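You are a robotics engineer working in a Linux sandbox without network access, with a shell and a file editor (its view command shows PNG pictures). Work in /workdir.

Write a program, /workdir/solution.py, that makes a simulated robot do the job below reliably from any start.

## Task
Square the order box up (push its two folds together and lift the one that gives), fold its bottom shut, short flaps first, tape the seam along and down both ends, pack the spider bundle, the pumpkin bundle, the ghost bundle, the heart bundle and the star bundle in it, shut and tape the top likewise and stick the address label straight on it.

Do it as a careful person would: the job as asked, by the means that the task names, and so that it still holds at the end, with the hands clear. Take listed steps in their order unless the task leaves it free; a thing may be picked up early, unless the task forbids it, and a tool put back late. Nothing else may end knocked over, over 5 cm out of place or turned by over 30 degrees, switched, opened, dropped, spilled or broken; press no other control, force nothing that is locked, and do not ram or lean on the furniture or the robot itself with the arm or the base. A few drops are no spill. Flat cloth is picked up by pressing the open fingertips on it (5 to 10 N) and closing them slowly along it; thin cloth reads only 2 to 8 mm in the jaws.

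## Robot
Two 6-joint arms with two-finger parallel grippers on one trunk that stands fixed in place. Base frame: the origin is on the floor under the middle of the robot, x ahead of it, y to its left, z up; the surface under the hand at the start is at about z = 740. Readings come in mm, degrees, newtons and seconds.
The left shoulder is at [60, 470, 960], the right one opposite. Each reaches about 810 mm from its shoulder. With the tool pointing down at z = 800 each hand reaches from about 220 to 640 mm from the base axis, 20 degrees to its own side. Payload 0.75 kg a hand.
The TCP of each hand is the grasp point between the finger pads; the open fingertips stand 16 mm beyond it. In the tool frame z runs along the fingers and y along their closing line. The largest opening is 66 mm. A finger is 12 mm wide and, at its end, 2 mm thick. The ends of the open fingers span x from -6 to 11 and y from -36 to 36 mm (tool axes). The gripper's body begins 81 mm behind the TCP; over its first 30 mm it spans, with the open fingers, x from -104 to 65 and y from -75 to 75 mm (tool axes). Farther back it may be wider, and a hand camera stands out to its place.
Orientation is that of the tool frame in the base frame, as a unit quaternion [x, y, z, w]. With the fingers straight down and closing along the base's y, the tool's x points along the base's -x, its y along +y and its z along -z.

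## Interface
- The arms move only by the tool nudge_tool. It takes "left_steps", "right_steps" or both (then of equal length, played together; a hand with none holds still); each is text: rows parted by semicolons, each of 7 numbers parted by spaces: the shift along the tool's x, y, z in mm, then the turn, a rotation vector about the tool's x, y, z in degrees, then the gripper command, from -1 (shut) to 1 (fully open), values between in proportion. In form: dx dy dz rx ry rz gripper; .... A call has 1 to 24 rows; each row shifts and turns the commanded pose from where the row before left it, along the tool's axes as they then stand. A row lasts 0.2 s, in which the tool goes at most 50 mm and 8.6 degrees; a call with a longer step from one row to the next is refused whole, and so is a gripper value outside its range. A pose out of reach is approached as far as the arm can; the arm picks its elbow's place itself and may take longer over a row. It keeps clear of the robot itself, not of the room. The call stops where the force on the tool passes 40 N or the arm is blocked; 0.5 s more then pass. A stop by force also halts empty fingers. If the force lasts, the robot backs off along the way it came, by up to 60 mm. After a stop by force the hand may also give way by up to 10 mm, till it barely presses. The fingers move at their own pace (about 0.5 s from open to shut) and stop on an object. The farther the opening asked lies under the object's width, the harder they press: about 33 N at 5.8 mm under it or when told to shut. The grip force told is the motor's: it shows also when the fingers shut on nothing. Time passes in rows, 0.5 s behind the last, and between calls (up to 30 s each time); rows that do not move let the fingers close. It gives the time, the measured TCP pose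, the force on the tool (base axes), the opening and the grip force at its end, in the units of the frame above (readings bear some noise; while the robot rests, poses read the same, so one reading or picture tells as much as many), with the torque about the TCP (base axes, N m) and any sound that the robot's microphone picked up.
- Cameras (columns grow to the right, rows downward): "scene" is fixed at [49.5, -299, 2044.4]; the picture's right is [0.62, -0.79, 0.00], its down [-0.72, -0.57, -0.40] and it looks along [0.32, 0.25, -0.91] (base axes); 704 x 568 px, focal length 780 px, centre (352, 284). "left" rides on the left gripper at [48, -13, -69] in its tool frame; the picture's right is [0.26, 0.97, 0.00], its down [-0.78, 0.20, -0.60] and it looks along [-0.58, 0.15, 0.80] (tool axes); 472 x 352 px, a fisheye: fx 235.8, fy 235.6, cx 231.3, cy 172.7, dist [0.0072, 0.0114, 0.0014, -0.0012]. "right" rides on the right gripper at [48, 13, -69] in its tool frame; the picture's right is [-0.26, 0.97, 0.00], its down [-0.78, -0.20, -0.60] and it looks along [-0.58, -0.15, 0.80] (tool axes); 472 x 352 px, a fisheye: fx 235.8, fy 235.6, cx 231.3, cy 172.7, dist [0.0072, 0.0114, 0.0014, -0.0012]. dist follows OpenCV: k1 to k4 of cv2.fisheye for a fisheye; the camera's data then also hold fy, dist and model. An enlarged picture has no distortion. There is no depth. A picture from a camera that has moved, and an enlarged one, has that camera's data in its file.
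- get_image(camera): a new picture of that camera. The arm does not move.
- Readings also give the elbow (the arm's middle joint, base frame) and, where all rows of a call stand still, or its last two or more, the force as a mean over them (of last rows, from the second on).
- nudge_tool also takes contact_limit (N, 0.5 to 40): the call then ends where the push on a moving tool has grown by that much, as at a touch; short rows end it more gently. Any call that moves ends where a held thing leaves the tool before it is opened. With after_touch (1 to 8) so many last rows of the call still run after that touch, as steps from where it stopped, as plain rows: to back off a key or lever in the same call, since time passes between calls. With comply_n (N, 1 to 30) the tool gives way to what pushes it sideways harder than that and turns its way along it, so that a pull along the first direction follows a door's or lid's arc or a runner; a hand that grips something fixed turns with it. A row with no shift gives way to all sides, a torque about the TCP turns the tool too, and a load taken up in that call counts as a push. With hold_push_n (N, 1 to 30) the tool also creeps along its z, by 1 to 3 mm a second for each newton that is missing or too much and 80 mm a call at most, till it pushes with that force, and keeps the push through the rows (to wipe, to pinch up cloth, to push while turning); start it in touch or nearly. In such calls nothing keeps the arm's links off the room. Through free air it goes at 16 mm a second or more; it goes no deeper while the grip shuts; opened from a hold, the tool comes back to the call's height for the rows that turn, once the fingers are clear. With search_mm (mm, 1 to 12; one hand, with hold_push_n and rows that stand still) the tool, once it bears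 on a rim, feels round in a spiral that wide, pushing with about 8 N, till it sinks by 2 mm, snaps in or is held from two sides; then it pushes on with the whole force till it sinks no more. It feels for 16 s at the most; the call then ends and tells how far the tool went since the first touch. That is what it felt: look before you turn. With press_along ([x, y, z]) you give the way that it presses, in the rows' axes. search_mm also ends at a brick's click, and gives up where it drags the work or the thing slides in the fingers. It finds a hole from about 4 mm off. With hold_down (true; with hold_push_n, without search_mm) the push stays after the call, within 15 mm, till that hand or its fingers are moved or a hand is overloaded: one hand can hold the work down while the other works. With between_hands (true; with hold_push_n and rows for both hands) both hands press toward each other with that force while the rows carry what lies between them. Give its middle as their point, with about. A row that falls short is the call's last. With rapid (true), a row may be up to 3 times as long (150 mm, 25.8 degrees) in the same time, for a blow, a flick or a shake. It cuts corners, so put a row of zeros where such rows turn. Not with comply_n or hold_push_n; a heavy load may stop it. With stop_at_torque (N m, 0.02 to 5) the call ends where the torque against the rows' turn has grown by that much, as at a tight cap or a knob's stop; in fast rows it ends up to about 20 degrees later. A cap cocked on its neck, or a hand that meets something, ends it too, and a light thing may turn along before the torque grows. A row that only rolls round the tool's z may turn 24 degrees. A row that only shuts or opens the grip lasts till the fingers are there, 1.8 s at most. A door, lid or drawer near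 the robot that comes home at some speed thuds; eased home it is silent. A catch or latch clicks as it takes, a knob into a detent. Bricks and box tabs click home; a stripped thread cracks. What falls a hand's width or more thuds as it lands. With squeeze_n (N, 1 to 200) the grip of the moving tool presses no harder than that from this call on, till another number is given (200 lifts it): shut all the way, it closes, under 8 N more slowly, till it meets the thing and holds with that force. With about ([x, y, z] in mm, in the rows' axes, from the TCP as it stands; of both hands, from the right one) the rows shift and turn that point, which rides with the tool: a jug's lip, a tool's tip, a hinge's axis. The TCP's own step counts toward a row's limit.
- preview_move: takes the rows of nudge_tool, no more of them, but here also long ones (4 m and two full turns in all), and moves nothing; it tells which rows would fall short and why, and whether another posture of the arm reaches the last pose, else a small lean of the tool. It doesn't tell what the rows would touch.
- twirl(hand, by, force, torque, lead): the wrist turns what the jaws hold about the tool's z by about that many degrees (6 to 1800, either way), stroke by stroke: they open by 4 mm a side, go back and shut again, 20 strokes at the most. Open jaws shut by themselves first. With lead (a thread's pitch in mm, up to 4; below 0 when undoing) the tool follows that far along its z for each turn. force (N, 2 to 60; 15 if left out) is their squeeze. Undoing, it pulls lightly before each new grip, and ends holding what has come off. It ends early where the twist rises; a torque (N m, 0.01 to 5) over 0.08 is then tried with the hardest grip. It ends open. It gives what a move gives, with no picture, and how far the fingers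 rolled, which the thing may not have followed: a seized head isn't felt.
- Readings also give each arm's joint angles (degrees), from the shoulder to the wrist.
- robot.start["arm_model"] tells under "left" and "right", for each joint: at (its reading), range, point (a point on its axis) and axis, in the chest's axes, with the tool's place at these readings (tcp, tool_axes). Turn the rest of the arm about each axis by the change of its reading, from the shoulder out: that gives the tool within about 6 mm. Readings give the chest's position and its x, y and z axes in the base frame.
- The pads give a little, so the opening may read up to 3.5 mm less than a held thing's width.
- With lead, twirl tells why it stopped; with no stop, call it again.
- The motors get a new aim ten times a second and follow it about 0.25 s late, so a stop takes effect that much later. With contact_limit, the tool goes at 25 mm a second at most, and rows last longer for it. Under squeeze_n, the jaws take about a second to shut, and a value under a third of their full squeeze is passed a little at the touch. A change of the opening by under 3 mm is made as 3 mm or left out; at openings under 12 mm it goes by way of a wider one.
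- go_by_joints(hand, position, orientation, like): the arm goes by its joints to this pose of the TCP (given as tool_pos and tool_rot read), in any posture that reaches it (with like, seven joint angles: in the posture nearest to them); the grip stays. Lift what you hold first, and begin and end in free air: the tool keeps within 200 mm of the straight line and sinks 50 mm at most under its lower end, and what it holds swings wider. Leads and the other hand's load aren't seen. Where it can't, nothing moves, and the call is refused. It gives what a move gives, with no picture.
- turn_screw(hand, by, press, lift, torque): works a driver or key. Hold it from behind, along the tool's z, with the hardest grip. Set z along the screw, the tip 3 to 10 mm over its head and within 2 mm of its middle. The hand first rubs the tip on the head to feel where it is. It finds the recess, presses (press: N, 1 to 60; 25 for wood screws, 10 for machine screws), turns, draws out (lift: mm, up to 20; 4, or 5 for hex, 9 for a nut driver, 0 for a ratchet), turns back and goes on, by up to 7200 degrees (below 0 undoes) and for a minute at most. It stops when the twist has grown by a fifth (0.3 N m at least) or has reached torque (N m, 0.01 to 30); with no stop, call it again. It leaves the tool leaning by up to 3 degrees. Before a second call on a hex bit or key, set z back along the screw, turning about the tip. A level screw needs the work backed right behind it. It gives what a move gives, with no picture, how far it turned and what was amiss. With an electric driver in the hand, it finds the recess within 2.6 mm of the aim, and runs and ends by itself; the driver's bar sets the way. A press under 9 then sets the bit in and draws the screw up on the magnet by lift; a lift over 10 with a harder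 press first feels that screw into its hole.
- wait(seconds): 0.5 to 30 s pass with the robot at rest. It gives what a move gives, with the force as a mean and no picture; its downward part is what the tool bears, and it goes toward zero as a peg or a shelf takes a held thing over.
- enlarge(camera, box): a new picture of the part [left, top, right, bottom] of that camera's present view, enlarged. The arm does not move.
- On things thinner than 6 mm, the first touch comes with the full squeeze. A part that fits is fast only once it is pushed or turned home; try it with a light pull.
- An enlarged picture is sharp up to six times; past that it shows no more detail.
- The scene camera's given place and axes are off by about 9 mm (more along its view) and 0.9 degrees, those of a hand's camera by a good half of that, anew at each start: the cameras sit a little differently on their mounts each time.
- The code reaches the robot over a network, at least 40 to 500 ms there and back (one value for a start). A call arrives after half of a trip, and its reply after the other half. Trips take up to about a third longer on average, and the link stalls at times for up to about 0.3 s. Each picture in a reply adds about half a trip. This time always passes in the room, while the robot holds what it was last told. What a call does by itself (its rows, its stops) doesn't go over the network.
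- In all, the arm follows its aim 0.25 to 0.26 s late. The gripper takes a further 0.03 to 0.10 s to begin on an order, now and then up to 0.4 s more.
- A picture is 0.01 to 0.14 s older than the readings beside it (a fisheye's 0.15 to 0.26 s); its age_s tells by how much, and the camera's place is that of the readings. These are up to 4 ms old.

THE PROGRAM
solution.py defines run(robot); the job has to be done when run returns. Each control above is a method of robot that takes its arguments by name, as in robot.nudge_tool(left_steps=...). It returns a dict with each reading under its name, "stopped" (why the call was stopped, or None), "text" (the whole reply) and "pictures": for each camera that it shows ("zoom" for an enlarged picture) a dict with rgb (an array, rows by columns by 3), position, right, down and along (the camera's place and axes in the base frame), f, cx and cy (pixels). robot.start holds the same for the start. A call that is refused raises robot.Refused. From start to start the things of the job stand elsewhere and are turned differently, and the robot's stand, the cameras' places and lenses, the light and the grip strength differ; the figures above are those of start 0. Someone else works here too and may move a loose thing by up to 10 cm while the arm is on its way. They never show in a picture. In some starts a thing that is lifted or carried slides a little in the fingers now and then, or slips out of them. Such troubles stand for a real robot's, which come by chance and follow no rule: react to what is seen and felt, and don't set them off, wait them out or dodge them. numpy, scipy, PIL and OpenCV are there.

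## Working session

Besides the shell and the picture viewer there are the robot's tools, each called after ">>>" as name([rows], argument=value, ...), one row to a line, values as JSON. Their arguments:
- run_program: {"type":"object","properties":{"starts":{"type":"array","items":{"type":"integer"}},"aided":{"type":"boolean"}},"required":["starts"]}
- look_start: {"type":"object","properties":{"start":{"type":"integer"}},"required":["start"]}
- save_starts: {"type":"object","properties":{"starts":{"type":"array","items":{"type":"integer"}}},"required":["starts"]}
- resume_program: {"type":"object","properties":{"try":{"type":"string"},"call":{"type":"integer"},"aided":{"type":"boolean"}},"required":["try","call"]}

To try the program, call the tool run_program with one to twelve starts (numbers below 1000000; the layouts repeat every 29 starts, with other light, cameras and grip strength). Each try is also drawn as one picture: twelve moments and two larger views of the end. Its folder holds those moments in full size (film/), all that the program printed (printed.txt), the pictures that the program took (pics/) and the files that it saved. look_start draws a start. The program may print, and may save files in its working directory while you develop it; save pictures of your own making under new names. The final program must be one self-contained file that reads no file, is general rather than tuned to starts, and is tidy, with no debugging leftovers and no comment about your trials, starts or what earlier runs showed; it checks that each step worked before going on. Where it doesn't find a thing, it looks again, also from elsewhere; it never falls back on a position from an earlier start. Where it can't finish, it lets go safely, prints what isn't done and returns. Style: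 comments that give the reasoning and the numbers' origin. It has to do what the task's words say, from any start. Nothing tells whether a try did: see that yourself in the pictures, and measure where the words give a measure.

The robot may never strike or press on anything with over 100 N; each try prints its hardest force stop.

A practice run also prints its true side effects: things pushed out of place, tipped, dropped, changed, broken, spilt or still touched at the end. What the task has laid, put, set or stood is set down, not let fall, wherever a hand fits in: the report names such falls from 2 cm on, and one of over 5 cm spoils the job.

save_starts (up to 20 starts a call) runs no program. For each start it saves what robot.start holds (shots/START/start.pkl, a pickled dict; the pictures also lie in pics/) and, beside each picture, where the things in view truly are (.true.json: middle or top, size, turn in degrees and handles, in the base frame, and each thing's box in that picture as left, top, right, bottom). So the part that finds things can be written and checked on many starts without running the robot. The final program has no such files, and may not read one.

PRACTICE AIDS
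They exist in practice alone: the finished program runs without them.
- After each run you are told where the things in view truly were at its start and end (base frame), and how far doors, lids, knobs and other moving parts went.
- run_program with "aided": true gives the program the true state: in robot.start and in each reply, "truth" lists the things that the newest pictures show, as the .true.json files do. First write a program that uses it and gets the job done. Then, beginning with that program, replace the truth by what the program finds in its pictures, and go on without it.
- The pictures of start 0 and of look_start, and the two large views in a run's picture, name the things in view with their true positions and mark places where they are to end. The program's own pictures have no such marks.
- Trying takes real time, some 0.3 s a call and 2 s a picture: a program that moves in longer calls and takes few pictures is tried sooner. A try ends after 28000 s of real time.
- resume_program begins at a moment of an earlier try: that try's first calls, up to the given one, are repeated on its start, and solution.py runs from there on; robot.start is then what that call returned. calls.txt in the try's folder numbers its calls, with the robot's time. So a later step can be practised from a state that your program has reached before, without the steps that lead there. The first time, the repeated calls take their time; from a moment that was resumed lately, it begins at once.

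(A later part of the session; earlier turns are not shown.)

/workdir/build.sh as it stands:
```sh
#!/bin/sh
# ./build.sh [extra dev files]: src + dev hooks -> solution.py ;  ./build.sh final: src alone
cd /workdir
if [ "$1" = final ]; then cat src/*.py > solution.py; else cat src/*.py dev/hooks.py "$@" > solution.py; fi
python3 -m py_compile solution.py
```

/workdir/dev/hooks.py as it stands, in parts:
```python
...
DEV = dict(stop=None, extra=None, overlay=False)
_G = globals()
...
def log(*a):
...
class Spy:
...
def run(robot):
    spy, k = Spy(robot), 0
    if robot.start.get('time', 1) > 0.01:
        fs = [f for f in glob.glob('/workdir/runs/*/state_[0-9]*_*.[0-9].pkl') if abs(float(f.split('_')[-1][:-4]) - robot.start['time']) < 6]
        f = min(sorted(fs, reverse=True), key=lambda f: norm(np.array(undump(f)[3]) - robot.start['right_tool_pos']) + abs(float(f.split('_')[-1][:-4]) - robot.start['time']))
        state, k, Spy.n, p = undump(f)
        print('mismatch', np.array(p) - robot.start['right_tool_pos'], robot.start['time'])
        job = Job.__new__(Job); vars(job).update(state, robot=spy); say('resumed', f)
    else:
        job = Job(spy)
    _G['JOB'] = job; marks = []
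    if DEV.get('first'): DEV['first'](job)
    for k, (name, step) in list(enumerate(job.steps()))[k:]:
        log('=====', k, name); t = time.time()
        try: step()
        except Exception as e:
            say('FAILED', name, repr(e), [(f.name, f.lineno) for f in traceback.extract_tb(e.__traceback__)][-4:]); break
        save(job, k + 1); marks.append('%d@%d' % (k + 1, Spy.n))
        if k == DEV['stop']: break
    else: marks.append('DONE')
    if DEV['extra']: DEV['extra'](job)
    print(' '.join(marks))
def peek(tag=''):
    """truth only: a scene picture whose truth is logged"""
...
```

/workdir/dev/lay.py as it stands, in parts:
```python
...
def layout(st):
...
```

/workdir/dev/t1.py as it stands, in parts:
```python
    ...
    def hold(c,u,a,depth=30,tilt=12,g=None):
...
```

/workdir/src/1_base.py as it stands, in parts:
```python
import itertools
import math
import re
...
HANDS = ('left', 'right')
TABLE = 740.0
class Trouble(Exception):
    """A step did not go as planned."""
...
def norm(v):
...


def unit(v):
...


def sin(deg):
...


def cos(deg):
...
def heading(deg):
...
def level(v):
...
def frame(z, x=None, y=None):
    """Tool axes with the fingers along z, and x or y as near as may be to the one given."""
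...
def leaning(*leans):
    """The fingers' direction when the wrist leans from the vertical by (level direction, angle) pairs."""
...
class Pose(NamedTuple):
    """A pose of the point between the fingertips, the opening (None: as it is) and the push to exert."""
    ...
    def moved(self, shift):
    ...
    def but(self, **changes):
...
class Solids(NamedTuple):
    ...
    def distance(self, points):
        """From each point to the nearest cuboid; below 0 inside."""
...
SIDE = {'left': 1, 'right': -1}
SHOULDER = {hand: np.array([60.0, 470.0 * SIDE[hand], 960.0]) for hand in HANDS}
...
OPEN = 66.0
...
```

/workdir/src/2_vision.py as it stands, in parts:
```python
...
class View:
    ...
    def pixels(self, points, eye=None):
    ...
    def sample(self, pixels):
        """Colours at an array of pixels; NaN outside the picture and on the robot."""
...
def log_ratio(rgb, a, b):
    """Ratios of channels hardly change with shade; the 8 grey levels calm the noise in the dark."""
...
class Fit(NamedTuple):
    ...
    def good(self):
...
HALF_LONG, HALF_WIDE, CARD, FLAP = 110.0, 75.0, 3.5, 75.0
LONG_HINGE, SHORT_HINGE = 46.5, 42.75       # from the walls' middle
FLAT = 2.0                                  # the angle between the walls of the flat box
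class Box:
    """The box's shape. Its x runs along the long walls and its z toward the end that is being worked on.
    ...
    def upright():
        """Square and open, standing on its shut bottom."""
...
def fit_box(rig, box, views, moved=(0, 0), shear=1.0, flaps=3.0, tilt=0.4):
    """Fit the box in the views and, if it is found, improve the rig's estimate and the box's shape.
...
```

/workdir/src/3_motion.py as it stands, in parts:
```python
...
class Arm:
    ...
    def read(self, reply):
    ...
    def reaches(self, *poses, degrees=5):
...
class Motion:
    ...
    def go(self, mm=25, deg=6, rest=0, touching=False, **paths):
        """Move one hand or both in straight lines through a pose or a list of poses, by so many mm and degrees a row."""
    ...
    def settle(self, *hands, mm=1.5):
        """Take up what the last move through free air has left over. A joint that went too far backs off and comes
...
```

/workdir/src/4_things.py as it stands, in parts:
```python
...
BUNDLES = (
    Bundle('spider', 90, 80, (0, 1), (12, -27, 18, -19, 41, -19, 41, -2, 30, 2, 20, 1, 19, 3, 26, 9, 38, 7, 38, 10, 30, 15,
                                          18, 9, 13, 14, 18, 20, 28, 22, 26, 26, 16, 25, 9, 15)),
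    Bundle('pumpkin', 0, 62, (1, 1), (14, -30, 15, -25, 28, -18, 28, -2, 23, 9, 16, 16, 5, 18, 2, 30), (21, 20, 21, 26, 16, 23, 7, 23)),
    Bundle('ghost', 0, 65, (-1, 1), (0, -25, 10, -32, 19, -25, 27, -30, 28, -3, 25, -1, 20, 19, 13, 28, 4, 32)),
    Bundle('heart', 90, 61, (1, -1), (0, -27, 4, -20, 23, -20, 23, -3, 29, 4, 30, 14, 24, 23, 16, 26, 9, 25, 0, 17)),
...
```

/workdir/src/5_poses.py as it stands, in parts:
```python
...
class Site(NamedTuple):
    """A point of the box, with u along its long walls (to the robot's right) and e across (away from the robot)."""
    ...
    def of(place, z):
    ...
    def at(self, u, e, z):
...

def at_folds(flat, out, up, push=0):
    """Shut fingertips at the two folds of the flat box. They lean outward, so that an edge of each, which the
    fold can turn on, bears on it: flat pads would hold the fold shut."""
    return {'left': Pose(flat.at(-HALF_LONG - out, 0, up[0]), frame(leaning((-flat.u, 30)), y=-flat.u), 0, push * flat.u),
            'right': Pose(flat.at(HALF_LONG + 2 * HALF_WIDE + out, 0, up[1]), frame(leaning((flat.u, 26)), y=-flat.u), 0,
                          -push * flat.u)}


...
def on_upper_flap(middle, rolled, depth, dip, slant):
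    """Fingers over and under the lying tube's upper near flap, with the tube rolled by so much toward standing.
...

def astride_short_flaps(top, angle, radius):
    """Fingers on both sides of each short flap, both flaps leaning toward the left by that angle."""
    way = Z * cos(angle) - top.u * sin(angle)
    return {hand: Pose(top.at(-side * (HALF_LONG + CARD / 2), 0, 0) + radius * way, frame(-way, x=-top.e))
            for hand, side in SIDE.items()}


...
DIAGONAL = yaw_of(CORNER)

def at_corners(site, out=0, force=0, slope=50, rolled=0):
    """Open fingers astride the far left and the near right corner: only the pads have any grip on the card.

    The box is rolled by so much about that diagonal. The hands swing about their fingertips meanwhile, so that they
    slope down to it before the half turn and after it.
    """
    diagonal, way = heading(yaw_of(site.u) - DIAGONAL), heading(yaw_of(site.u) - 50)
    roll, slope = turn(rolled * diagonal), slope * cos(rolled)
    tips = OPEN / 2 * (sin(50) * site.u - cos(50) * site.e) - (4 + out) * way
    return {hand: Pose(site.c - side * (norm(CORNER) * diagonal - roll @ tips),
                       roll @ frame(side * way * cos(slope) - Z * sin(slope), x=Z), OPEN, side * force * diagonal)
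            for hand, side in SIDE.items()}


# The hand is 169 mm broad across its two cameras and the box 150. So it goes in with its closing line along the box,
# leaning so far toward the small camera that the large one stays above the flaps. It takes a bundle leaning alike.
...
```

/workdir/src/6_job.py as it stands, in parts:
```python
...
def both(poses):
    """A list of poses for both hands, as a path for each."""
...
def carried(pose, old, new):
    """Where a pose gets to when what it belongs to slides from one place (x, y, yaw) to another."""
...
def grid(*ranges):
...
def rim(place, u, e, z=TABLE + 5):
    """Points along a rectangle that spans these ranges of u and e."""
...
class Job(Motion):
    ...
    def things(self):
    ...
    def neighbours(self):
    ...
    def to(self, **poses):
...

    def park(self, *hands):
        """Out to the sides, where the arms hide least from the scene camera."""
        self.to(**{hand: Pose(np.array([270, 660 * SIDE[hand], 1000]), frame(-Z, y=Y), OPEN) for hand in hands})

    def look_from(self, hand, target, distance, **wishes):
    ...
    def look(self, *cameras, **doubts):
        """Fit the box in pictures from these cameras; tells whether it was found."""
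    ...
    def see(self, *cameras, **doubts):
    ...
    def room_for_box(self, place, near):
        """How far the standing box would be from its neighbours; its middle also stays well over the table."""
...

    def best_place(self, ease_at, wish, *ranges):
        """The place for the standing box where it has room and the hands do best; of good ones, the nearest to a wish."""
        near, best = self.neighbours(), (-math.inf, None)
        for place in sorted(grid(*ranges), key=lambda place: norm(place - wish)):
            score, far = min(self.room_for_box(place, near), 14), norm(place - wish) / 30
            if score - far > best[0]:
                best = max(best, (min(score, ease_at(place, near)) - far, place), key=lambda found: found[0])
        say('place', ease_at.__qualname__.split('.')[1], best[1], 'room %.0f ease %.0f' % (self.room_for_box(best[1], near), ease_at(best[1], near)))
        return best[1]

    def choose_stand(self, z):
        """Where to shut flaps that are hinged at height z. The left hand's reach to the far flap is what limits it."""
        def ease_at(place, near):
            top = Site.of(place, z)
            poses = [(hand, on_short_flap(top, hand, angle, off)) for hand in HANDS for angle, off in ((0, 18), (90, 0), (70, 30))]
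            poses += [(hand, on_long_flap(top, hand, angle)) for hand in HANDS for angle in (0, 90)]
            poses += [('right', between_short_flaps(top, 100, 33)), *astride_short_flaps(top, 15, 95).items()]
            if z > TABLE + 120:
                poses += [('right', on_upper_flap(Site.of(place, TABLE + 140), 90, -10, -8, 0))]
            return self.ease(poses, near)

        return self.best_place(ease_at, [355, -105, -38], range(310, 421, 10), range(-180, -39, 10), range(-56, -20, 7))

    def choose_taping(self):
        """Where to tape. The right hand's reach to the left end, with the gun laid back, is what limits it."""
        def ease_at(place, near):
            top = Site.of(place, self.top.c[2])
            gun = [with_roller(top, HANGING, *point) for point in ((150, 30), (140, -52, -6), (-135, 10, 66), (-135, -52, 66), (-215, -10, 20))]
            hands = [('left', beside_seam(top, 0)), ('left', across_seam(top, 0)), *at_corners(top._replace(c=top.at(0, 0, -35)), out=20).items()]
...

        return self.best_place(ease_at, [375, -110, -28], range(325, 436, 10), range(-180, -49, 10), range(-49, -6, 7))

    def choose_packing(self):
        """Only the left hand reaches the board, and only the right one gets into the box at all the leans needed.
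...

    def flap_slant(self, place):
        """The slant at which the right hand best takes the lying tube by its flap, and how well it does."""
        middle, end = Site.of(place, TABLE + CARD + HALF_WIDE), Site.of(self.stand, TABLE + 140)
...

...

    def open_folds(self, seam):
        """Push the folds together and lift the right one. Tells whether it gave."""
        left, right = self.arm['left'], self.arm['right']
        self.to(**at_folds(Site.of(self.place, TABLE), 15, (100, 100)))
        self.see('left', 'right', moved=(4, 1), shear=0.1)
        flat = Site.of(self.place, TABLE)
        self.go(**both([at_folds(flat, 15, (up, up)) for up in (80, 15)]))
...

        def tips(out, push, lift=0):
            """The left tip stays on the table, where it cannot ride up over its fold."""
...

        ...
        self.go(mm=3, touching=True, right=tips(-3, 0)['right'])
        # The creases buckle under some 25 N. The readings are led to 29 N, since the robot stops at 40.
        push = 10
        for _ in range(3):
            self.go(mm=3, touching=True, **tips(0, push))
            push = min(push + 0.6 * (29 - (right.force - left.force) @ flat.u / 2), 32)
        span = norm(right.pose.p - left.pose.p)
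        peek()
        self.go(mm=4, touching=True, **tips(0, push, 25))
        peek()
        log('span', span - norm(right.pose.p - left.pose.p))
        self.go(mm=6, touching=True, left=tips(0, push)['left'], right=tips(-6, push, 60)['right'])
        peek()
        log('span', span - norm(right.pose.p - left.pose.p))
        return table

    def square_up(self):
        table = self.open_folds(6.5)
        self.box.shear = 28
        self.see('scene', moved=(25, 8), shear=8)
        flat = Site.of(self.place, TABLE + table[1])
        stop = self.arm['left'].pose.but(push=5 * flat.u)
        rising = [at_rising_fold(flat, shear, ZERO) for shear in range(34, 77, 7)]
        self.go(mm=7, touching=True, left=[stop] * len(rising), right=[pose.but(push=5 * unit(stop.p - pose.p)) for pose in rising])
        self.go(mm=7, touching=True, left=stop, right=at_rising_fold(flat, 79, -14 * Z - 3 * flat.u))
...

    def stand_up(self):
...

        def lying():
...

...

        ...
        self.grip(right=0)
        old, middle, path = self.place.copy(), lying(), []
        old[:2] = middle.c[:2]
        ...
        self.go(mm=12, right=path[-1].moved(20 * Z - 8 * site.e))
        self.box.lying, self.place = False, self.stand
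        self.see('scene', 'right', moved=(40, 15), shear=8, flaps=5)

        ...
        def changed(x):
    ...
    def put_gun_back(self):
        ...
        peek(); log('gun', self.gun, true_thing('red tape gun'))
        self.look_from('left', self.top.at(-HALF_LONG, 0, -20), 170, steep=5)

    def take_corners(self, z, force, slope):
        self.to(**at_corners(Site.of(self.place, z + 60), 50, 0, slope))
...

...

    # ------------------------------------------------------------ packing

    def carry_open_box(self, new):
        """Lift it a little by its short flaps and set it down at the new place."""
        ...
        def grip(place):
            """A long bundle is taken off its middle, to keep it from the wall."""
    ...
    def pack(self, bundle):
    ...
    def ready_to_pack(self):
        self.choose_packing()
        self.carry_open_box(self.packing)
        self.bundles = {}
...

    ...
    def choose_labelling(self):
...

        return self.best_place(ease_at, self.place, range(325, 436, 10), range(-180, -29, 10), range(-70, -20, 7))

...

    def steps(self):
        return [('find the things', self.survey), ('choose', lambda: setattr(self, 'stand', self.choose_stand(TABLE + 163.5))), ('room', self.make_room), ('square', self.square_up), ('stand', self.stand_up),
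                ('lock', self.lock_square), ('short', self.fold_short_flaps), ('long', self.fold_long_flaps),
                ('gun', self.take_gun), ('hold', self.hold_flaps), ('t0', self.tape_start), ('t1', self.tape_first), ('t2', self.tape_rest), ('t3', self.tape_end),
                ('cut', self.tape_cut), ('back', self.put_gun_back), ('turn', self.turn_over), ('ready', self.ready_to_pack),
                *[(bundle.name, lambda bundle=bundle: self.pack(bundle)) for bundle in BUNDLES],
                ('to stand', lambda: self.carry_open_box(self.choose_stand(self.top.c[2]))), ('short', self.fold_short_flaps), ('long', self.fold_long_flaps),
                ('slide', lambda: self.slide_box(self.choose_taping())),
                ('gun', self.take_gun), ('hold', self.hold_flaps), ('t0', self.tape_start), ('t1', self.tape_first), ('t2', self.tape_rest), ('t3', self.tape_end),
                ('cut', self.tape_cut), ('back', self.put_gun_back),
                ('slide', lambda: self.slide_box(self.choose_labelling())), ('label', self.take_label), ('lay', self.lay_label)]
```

```bash
cd /workdir && cp -r src src_070 && python3 - <<'EOF'
import re
p='src/5_poses.py'; s=open(p).read()
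s=s.replace('''def at_folds(flat, out, up, push=0):''','''def on_flat_box(flat, hand, lean):
    """Open fingertips on one end of the flat box. The wrist leans toward its shoulder as far as the reach asks for."""
    spot = flat.at(HALF_WIDE - 120 * SIDE[hand], 0, 9)
    back = unit(level(SHOULDER[hand] - spot))
    return Pose(spot, frame(leaning((back, lean)), x=back), OPEN)


def at_folds(flat, out, up, push=0):''')
s=s.replace('''def astride_short_flaps(''','''def standing_up(middle, stand, slant, t):
    """The hand at that flap, the part t of the way from where the tube's middle lies to 40 mm over where it shall stand."""
    site = Site.of(middle + (stand - middle) * t, TABLE + (LONG_HINGE + FLAP - 1.5) * sin(90 * t) + (HALF_WIDE + CARD) * cos(90 * t) + 40)
    return on_upper_flap(site, 90 * t, 30, 12 - 20 * t, slant)


def astride_short_flaps(''')
s=s.replace('''# The hand is 169 mm broad''','''def turning_over(old, new):
    """Both hands' poses to lift the box from one place, roll it over and land it at another: (site, rolled) for each.

    The corners are taken about where it balances, 99 mm up before and 67 mm up after. It rolls where both hands have
    the most play in their joints, and so high that its flaps, which swing 173 mm wide, pass over the things.
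    """
    start, high, end = np.r_[old, TABLE + 99], np.array([385, -105, -60, TABLE + 245]), np.r_[new + [0, 0, 2 * DIAGONAL], TABLE + 67]
    path = [(start + (high - start) * [t, t, t, min(1, 2 * t + 0.2)], 0) for t in np.linspace(0, 1, 9)]
    path += [(high, rolled) for rolled in range(10, 181, 10)]
    path += [(high + (end - high) * [t, t, t, 0.8 * t * t], 180) for t in np.linspace(0, 1, 9)[1:]] + [(end, 180)]
    return [(Site.of(at[:3], at[3]), 32 if rolled < 90 else 52, rolled) for at, rolled in path]


# The hand is 169 mm broad''')
s=s.replace("def at_corners(site, out=0, force=0, slope=50, rolled=0):","def at_corners(site, slope=50, rolled=0, out=0, force=0):")
s=s.replace('''"""Both hands' poses to lift the box from one place, roll it over and land it at another: (site, rolled) for each.''','''"""The way on which the box is lifted from one place, rolled over and landed at another, as (site, slope, rolled).''')
open(p,'w').write(s)

p='src/6_job.py'; s=open(p).read()
def between(a,b,new):
    global s
    i=s.index(a); j=s.index(b,i); s=s[:i]+new+s[j:]

between("    def best_place(", "    def choose_stand(", '''    def best_place(self, ease_at, wish, *ranges, stay=False):
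        """The place for the standing box where it has room and the hands do best; of good ones, the nearest to a wish.
        If it may stay, it does so wherever that is nearly as good."""
        near = self.neighbours()

        def score(place):
            return min(self.room_for_box(place, near), 14, ease_at(place, near))

        best, most = None, -math.inf
        for place in sorted(grid(*ranges), key=lambda place: norm(place - wish)):
            far = norm(place - wish) / 30
            if min(self.room_for_box(place, near), 14) - far > most and score(place) - far > most:
                best, most = place, score(place) - far
        if stay and score(self.place) > min(score(best) - 2, 7):
            best = self.place.copy()
        say('place', ease_at.__qualname__.split('.')[1], best, 'room %.0f ease %.0f' % (self.room_for_box(best, near), ease_at(best, near)))
        return best

''')
s=s.replace("range(-180, -49, 10), range(-49, -6, 7))","range(-180, -49, 10), range(-49, -6, 7), stay=True)")
s=s.replace("range(-180, -29, 10), range(-70, -20, 7))","range(-180, -29, 10), range(-70, -20, 7), stay=True)")
between("    def flap_slant(", "    def open_folds(", '''    def choose_landing(self):
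        """Where to land the box that is turned over: at the place for packing, if the hands get there."""
        def ease_at(place, near):
            path = turning_over(self.place, place)[26:]
            poses = [at_corners(*step) for step in path] + [at_corners(*path[-1], out=35)]
            if not all(self.arm[hand].reaches(*way, degrees=0) for hand, way in both(poses).items()):
                return -50
            return self.ease([item for pair in poses[-2:] for item in pair.items()], near) + 6

        return self.best_place(ease_at, self.packing, range(320, 461, 20), range(-290, -109, 20), range(-120, -49, 10))

    def flap_slant(self, place):
        """The slant at which the right hand best takes the lying tube by its flap, and how well it does."""
        middle, near = Site.of(place, TABLE + CARD + HALF_WIDE), self.neighbours()
        ease = {slant: self.ease([('right', pose) for pose in (
            on_upper_flap(middle, 0, -20, 12, slant), on_upper_flap(middle, 0, 30, 12, slant),
            *(standing_up(place, self.stand, slant, t) for t in (0.3, 0.6, 1)))], near) for slant in (0, 15, 30)}
        slant = max(ease, key=lambda slant: min(ease[slant], 8) - slant / 100)
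        return slant, ease[slant]

    def way_to_room(self):
        """Places through which the flat box can slide to where the hands do better at it; None if it may stay."""
        near, old = self.neighbours(), self.place.copy()

        def room(place):
            return near.distance(rim(place, (-112, 262), (-122, 122))).min()

        def score(place, floor=-math.inf):
            """The slower tests are left out once it is below the floor."""
            flat, least = Site.of(place, TABLE), 10
            # The left wall leans out over the neighbours while it is bent past square.
            for test in (lambda: (flat.at(HALF_WIDE, 0, 0)[0] - self.table_edge - 100) / 2, lambda: room(place) - 4,
                         lambda: near.distance(rim(place, (-185, -184), (-122, 122), TABLE + 45)).min() - 4,
                         lambda: self.ease(at_folds(flat, 15, (3, 3)).items(), near), lambda: self.flap_slant(place)[1]):
                if least > floor:
                    least = min(least, test())
            return least

        best, most = None, score(old) + 2
        middle = Site.of(old, 0).at(HALF_WIDE, 0, 0)
        places = [np.array([*(middle + [dx, dy, 0] - HALF_WIDE * heading(yaw))[:2], yaw])
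                  for dx, dy, yaw in grid(range(-90, 91, 15), range(-75, 76, 15), range(-126, -73, 6))] if most < 6 else []
        for place in sorted(places, key=lambda place: norm((place - old) * [1, 1, 2])):
            far, way = norm((place - old) * [1, 1, 2]) / 60, np.linspace(old, place, 9)
            worth = score(place, most + far) - far
            if worth > most and min(map(room, way)) > min(room(old) - 1, 3):
                best, most = way, worth
        say('room', old, score(old), None if best is None else (best[-1], score(best[-1])))
        return best

    # ------------------------------------------------------------ squaring

    def make_room(self):
        """Slide the flat box under the fingertips. It slips a little under them, so it may take several goes."""
        for _ in range(4):
            way = self.way_to_room()
            if way is None:
                return

            def presses(hand, lean, places):
                return [carried(on_flat_box(Site.of(places[0], TABLE), hand, lean), places[0], place) for place in places]

            leans = {hand: max(range(0, 46, 5), key=lambda lean: min(self.ease([(hand, pose) for pose in presses(hand, lean, way[::4])]), 7) - lean / 20)
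                     for hand in HANDS}
            log('leans', leans)
            self.to(**{hand: presses(hand, leans[hand], way)[0].moved(110 * Z) for hand in HANDS})
            self.see('left', 'right', 'scene', moved=(6, 2), shear=0.1)
            if norm(self.place - way[0]) > 15:
                continue
            paths = {hand: presses(hand, leans[hand], way) for hand in HANDS}
            self.go(**{hand: path[0].moved(15 * Z) for hand, path in paths.items()})
            self.go(mm=8, touching=True, **{hand: [pose.but(push=-7 * Z) for pose in path] for hand, path in paths.items()})
            self.go(**{hand: [path[-1].moved(up * Z) for up in (5, 120)] for hand, path in paths.items()})
            self.place = way[-1]
            self.see('left', 'right', 'scene', moved=(40, 20), shear=0.1)

''')
between("        # The creases buckle under some 25 N.", "        flat = Site.of(self.place, TABLE + table[1])", '''        # The creases buckle under some 25 N. The readings are led to 29 N, since the robot stops at 40.
        push, spans = 10, []
        for lift in (0, 0, 0, 25):
            self.go(mm=3, touching=True, **tips(0, push, lift))
            spans.append(norm(right.pose.p - left.pose.p))
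            push += min(0.6 * (29 - (right.force - left.force) @ flat.u / 2), 32 - push, 4 if lift else 10)
        peek()
        self.go(mm=5, touching=True, left=tips(0, push)['left'], right=tips(-6, push, 60)['right'])
        peek()
        # A box that opens is 8 mm shorter from fold to fold by now; one that tilts as a plate is not.
        shorter = spans[2] - norm(right.pose.p - left.pose.p)
        log('span', np.array(spans), shorter)
        self.box.shear = 28
        if shorter > 3 and self.look('scene', moved=(25, 8), shear=8) and self.box.shear > 15:
            return table[1]
        self.box.shear = FLAT
        self.go(mm=6, touching=True, **both([tips(0, 6, 4), tips(15, 0, 4)]))
        raise Trouble('the fold did not give')

    def square_up(self):
        seams = itertools.cycle((6.5, 5, 8, 4))
        table = self.again(lambda: self.open_folds(next(seams)), times=6)
''')
s=s.replace("flat = Site.of(self.place, TABLE + table[1])","flat = Site.of(self.place, TABLE + table)")
s=s.replace('''"""Push the folds together and lift the right one. Tells whether it gave."""
        left, right = self.arm['left'], self.arm['right']
        self.to(**at_folds(Site.of(self.place, TABLE), 15, (100, 100)))
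        self.see('left', 'right', moved=(4, 1), shear=0.1)
''','''"""Push the folds together and lift the right one, by a tip that high over the table. Gives the table's height."""
        left, right = self.arm['left'], self.arm['right']
        self.make_room()
        planned = self.place.copy()
        self.to(**at_folds(Site.of(planned, TABLE), 15, (100, 100)))
        self.see('left', 'right', 'scene', moved=(4, 1), shear=0.1)
        if norm(self.place - planned) > 15:
            raise Trouble('the box has been moved')
''')
between("        old, middle, path = self.place.copy(), lying(), []", "        self.box.lying, self.place = False, self.stand", '''        log('width', self.arm['right'].width)
        middle = np.r_[lying().c[:2], self.place[2]]
        path = [standing_up(middle, self.stand, slant, t) for t in np.linspace(0, 1, 10)]
        path = [pose.moved(HALF_WIDE * cos(self.box.shear) * heading(yaw)) for pose, yaw in zip(path, np.linspace(middle[2], self.stand[2], 10))]
        self.go(mm=12, deg=4, touching=True, right=path)
        self.go(mm=5, touching=True, right=path[-1].moved(-40 * Z))
        peek()
        self.grip(right=54)
        self.go(mm=12, right=path[-1].moved(20 * Z - 8 * heading(self.stand[2] + 90)))
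''')
between("    def take_corners(", "    # ------------------------------------------------------------ packing", '''    def tape_shows(self):
        """Whether the tape runs all along the seam and at least 35 mm down both ends."""
        self.to(**at_corners(Site.of(self.place, self.top.c[2] + 25), out=50))
        views = [self.view(camera, self.top.c) for camera in (*HANDS, 'scene')]
        fit_box(self.rig, self.box, views, moved=(10, 4), flaps=3)
        top, end = self.top, HALF_LONG + CARD
        parts = [(views, [(u, e, 1.5 * CARD) for u in range(-100, 101, 20) for e in (-12, 12)]),
                 (views[:1], [(-end, e, z) for z in range(-5, -66, -10) for e in (-12, 12)]),
                 (views[1:2], [(end, e, z) for z in range(-5, -66, -10) for e in (-12, 12)])]
        for seen, spots in parts:
            points = np.array([[top.at(*spot) for spot in spots]])
            for view in seen:
                say('tape', view.camera[0], ''.join('?' if v != v else str(min(9, max(0, int(7 * v)))) for v in log_ratio(view.sample(view.pixels(points)), 1, 2)[0]))

    def take_corners(self, z, slope, force):
        self.to(**at_corners(Site.of(self.place, z + 60), slope, out=50))
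        self.see('left', 'right', 'scene', moved=(6, 2), flaps=2)
        site = Site.of(self.place, z)
        self.go(**at_corners(site, slope, out=20))
        self.settle(*HANDS, mm=3)
        self.go(mm=4, touching=True, rest=2, **both([at_corners(site, slope), at_corners(site, slope, force=force)]))

    def leave_corners(self, site, slope, rolled, up):
        self.go(mm=5, touching=True, **at_corners(site, slope, rolled, out=5))
        self.go(mm=12, **both([at_corners(site._replace(c=site.c + rise * Z), slope, rolled, out=35) for rise in (5, up)]))

    def slide_box(self, new):
        """Shift the box between both hands, when its flaps are folded and give no hold."""
        if norm((new - self.place) * [1, 1, 2]) < 10:
            return
        z = self.top.c[2] - 35
        self.take_corners(z, 50, 6)
        self.go(mm=6, deg=2, touching=True, **both([at_corners(Site.of(place, z), force=6) for place in np.linspace(self.place, new, 4)]))
        self.leave_corners(Site.of(new, z), 50, 0, 90)
        self.place = new
        self.see('left', 'right', 'scene', moved=(15, 6), flaps=4)

    def turn_over(self):
        """Hold the box between both hands and roll it over in the air, where its flaps swing clear of all."""
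        self.choose_packing()
        new = self.choose_landing()
        site, slope, _ = turning_over(self.place, new)[0]
        self.take_corners(site.c[2], slope, 10)
        path = turning_over(self.place, new)
        for first in range(0, len(path), 9):
            self.go(mm=12, deg=4, touching=True, **both([at_corners(*step, force=13) for step in path[first:first + 9]]))
            peek()
        self.leave_corners(*path[-1], 130)
        self.box.far_flaps, self.box.flaps, self.place = 90, np.zeros(4), new
        self.see('left', 'right', 'scene', moved=(20, 8), flaps=4)

''')
s=s.replace("        self.look_from('left', self.top.at(-HALF_LONG, 0, -20), 170, steep=5)\n","")
s=s.replace("        self.choose_packing()\n        self.carry_open_box(self.packing)","        self.carry_open_box(self.packing)")
s=s.replace('''    def park(self, *hands):''','''    def back_off(self):
        """After a trouble: stop pushing, let go of what the fingers pinch, and draw the empty hands back and up."""
        for hand, arm in self.arm.items():
            if arm.load is None:
                pose = arm.pose.but(gap=min(arm.width + 20, OPEN) if arm.width > 1.5 else 0)
                back = pose.moved(-20 * pose.R[:, 2] + 5 * Z)
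                for goal in (pose, back, back.moved(max(self.top.c[2] + 100 - back.p[2], 0) * Z)):
                    with contextlib.suppress(Trouble):
                        self.go(mm=12, rest=3, touching=True, **{hand: goal})

    def again(self, step, times=3):
        """Try a step until it works. Every step begins with a look, so it copes with what a failed try has changed."""
        for _ in range(times - 1):
            try:
                return step()
            except Trouble as trouble:
                say(f'{trouble}; trying again')
                self.back_off()
        return step()

    def park(self, *hands):''')
between("    def steps(self):", "('lay', self.lay_label)]", '''    def steps(self):
        shut = [('short', self.fold_short_flaps), ('long', self.fold_long_flaps), ('slide', lambda: self.slide_box(self.choose_taping())),
                ('gun', self.take_gun), ('hold', self.hold_flaps), ('t0', self.tape_start), ('t1', self.tape_first), ('t2', self.tape_rest), ('t3', self.tape_end),
                ('cut', self.tape_cut), ('back', self.put_gun_back), ('check', self.tape_shows)]
        return [('find the things', self.survey), ('choose', lambda: setattr(self, 'stand', self.choose_stand(TABLE + 163.5))), ('square', self.square_up), ('stand', self.stand_up),
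                ('lock', self.lock_square), *shut, ('turn', self.turn_over), ('ready', self.ready_to_pack),
                *[(bundle.name, lambda bundle=bundle: self.pack(bundle)) for bundle in BUNDLES],
                ('to stand', lambda: self.carry_open_box(self.choose_stand(self.top.c[2]))), *shut,
                ('slide', lambda: self.slide_box(self.choose_labelling())), ('label', self.take_label), ''')
open(p,'w').write(s)
p='src/1_base.py'; s=open(p).read(); s=s.replace("import itertools\n","import contextlib\nimport itertools\n",1); open(p,'w').write(s)
EOF
grep -n "at_corners" src/*.py | cut -c1-170; ./build.sh dev/s.py; cat dev/off.py
cat > dev/b7.py <<'EOF'
exec(open('/workdir/dev/lay.py').read())
def say(*a): print(*a[1:],end=' | ')
for st in map(int,sys.argv[1:]):
    job=layout(st); t=time.time(); print('%2d'%st,end=' ')
    job.stand=job.choose_stand(TABLE+163.5); t1=time.time(); w=job.way_to_room(); t2=time.time()
    job.box=Box.upright(); job.box.far_flaps=0; job.place=job.stand; job.place=job.choose_taping(); t3=time.time(); job.choose_packing(); t4=time.time(); job.choose_landing()
    print(np.diff([t,t1,t2,t3,t4,time.time()]))
EOF
sed -i '1i import sys' dev/b7.py; python3 dev/b7.py 12 9 26
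```

```text
src/5_poses.py:136:def at_corners(site, slope=50, rolled=0, out=0, force=0):
src/6_job.py:176:            hands = [('left', beside_seam(top, 0)), ('left', across_seam(top, 0)), *at_corners(top._replace(c=top.at(0, 0, -35)), out=20).items()]
src/6_job.py:223:            poses = [at_corners(*step) for step in path] + [at_corners(*path[-1], out=35)]
src/6_job.py:602:        self.to(**at_corners(Site.of(self.place, self.top.c[2] + 25), out=50))
src/6_job.py:615:        self.to(**at_corners(Site.of(self.place, z + 60), slope, out=50))
src/6_job.py:618:        self.go(**at_corners(site, slope, out=20))
src/6_job.py:620:        self.go(mm=4, touching=True, rest=2, **both([at_corners(site, slope), at_corners(site, slope, force=force)]))
src/6_job.py:623:        self.go(mm=5, touching=True, **at_corners(site, slope, rolled, out=5))
src/6_job.py:624:        self.go(mm=12, **both([at_corners(site._replace(c=site.c + rise * Z), slope, rolled, out=35) for rise in (5, up)]))
src/6_job.py:632:        self.go(mm=6, deg=2, touching=True, **both([at_corners(Site.of(place, z), force=6) for place in np.linspace(self.place, new, 4)]))
src/6_job.py:645:            self.go(mm=12, deg=4, touching=True, **both([at_corners(*step, force=13) for step in path[first:first + 9]]))
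src/6_job.py:765:            poses += at_corners(top._replace(c=top.at(0, 0, -35)), out=20).items()
"""offline helpers: load the src modules into this namespace"""
import glob, pickle, sys, time
for f in sorted(glob.glob('/workdir/src/*.py')): exec(compile(open(f).read(), f, 'exec'))
np.set_printoptions(precision=1, suppress=True, linewidth=200)
import json
_G=globals()
class _U(pickle.Unpickler):
    def persistent_load(s,n): return _G[n]
def state(f):
    job=Job.__new__(Job); vars(job).update(_U(open(glob.glob(f)[0],'rb')).load()[0]); return job
def show(plan,gamma=0.7): return (255*np.clip(np.nan_to_num(plan.rgb)/255,0,1)**gamma).astype(np.uint8)
def write(ims,cols,name='v/a.png'):
    h=max(i.shape[0] for i in ims); w=max(i.shape[1] for i in ims); ims=[np.pad(i,((0,h-i.shape[0]),(0,w-i.shape[1]),(0,0))) for i in ims]
    while len(ims)%cols: ims.append(ims[0]*0)
    cv2.imwrite('/workdir/'+name,np.vstack([np.hstack(ims[i:i+cols]) for i in range(0,len(ims),cols)])[...,::-1])
def shot(st):
    S=pickle.load(open(f'/workdir/shots/{st}/start.pkl','rb')); T={}
    for c in ('scene','left','right'): T.update({t['name']:t for t in json.load(open(f'/workdir/shots/{st}/pics/000_{c}.true.json'))['things']})
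    class R:
        start=S
        def get_image(s,camera): return dict(S,text='',pictures={camera:S['pictures'][camera]})
    return Job(R()),T
12 choose_stand [ 360. -110.  -35.] room 18 ease 18 | [ 481. -108.  -96.] -14.58233312346647 (array([ 406., -123.,  -96.]), np.float64(2.4296608174191583)) | choose_taping [ 360. -110.  -35.] room 18 ease 20 | [ 440. -190.  -90.] [320. -20.  60.] 6.96387759017108 | choose_landing [ 440. -190. -110.] room 58 ease 18 | [0.1 0.2 0.1 5.2 0.1]
 9 choose_stand [ 370. -150.  -56.] room 16 ease 12 | [ 550. -153. -159.] -85.45655687088765 (array([ 428.2, -138.5, -108. ]), np.float64(-3.0)) | choose_taping [ 375. -140.  -28.] room 20 ease 15 | [ 340. -210. -100.] [460. -40.  60.] 5.335864395545659 | choose_landing [ 360. -210. -100.] room 21 ease 22 | [0.6 1.1 0.2 4.3 0.1]
26 choose_stand [ 350. -110.  -35.] room 16 ease 19 | [ 436. -138.  -96.] -4.1820693123825095 (array([ 368.2, -167.6,  -90. ]), np.float64(3.728329724618824)) | choose_taping [ 350. -110.  -35.] room 16 ease 19 | [ 440. -190.  -90.] [320. -40.  90.] 6.949539067493767 | choose_landing [ 440. -190.  -90.] room 61 ease 17 | [0.1 0.2 0.1 4.3 0.1]
```

```bash
cd /workdir && sed -i 's/for item in pair.items()\], near) + 6/for item in pair.items()], near) + 11/' src/6_job.py && python3 - <<'EOF'
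p='dev/hooks.py'; s=open(p).read()
s=s.replace("say('resumed', f)","say('resumed', f); k = DEV.get('jump', {}).get(k, k); vars(job).pop('views', None)")
s=s.replace("    _G['JOB'] = job; marks = []","    _G['JOB'] = job; marks = []; log('wall', time.strftime('%H:%M:%S'))")
s=s.replace("    print(' '.join(marks))","    log('wall', time.strftime('%H:%M:%S'), 'cpu %.0f' % time.process_time()); print(marks[-1] if marks else '')")
s=s.replace("def say(*a):\n    log(*a); print(Spy.n, *a)","def say(*a):\n    log(*a)\n    if re.search('FAILED|again|resumed', str(a)): print(Spy.n, *a)")
open(p,'w').write(s)
EOF
cat > dev/s.py <<'EOF'
DEV['stop']=2; DEV['jump']={16:37}
EOF
./build.sh dev/s.py
```

```text
(no output)
```

>>> resume_program(try="060_start12", call=280, aided=true)

```text
start 12: the program ran to its end; ended at 527 s after 38 calls; force stops 0; side effects: post label is still touched; picture: runs/071_start12/film.png
truly, at the start (base frame, mm): order box middle [480.0, -113.0, 742.0], turned -96.0 degrees; spider bundle middle [350.0, 157.0, 769.0], turned 104.0 degrees; order box inside top [440.0, -109.0, 818.0], turned -96.0 degrees; pumpkin bundle middle [450.0, 133.0, 769.0], turned 104.0 degrees; ghost bundle middle [428.0, 224.0, 769.0], turned 104.0 degrees; heart bundle middle [543.0, 155.0, 769.0], turned 104.0 degrees; star bundle middle [520.0, 246.0, 769.0], turned 104.0 degrees; address label middle [610.0, -295.0, 815.0], turned -96.0 degrees; order picking board middle [442.0, 179.0, 747.0], turned 104.0 degrees; order box left bottom flap middle [404.0, -70.0, 748.0], turned to 0.0 degrees (shut 90.0, open 0.0); order box front bottom flap middle [396.0, -105.0, 742.0], turned to 0.0 degrees (shut 90.0, open 0.0); order box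 left wall middle [483.0, -78.0, 748.0], turned to 2.0 degrees (shut 90.0, open 0.0); order box back bottom flap middle [381.0, -254.0, 751.0], turned to 0.0 degrees (shut 90.0, open 0.0); order box right bottom flap middle [382.0, -289.0, 744.0], turned to -0.0 degrees (shut 90.0, open 0.0); order box back wall middle [465.0, -262.0, 751.0], turned to 178.0 degrees (shut 90.0, open 0.0); order box left top flap middle [563.0, -86.0, 748.0], turned to 0.0 degrees (shut 90.0, open 0.0)
truly, at the end (base frame, mm): order box middle [301.0, -143.0, 861.0], turned -39.0 degrees; spider bundle middle [350.0, 157.0, 769.0], turned 104.0 degrees; order box inside top [350.0, -83.0, 901.0], turned -39.0 degrees; pumpkin bundle middle [450.0, 133.0, 769.0], turned 104.0 degrees; ghost bundle middle [428.0, 224.0, 769.0], turned 104.0 degrees; heart bundle middle [543.0, 155.0, 769.0], turned 104.0 degrees; star bundle middle [520.0, 246.0, 769.0], turned 104.0 degrees; address label middle [372.0, -51.0, 910.0], turned 51.0 degrees; order box back bottom flap middle [371.0, -50.0, 907.0], turned to 90.3 degrees (shut 90.0, open 0.0); order box right bottom flap middle [405.0, -129.0, 903.0], turned to 90.0 degrees (shut 90.0, open 0.0); order box left bottom flap middle [292.0, -34.0, 903.0], turned to 90.0 degrees (shut 90.0, open 0.0); order box front bottom flap middle [325.0, -113.0, 907.0], turned to 90.0 degrees (shut 90.0, open 0.0); order box right wall middle [435.0, -152.0, 861.0], turned to 91.6 degrees (shut 90.0, open 0.0); order box left wall middle [261.0, -11.0, 861.0], turned to 91.6 degrees (shut 90.0, open 0.0); order box right top flap middle [435.0, -152.0, 782.0], turned to 0.0 degrees (shut 90.0, open 0.0); order box left top flap middle [261.0, -11.0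, 781.0], turned to -0.0 degrees (shut 90.0, open 0.0)
truly, parts that move: order box left bottom flap turns from 90 (shut) to 0 (open) degrees: 0 at the start, 0 to 90 on the way, 90 at the end; order box front bottom flap turns from 90 (shut) to 0 (open) degrees: 0 at the start, 0 to 90.1 on the way, 90 at the end; order box left wall turns from 90 (shut) to 0 (open) degrees: 2 at the start, 2 to 91.6 on the way, 91.6 at the end; order box back bottom flap turns from 90 (shut) to 0 (open) degrees: 0 at the start, 0 to 90.3 on the way, 90.3 at the end; order box right bottom flap turns from 90 (shut) to 0 (open) degrees: -0 at the start, -0 to 90 on the way, 90 at the end; order box back wall turns from 90 (shut) to 0 (open) degrees: 178 at the start, 88.4 to 178 on the way, 88.4 at the end; order box left top flap turns from 90 (shut) to 0 (open) degrees: 0 at the start, 0 to 0 on the way, -0 at the end; order box right wall turns from 90 (shut) to 0 (open) degrees: 91.6 at the start, 91.6 to 91.6 on the way, 91.6 at the end
mismatch [-0.1 -0.1  0.2] 469.4
280 resumed /workdir/runs/060_start12/state_280_469.4.pkl
318 FAILED lay OutOfReach('the right hand cannot get to [ 458. -121.  981.]') [('run', 2122), ('lay_label', 2031), ('go', 754), ('row_to', 708)]
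39@299
```

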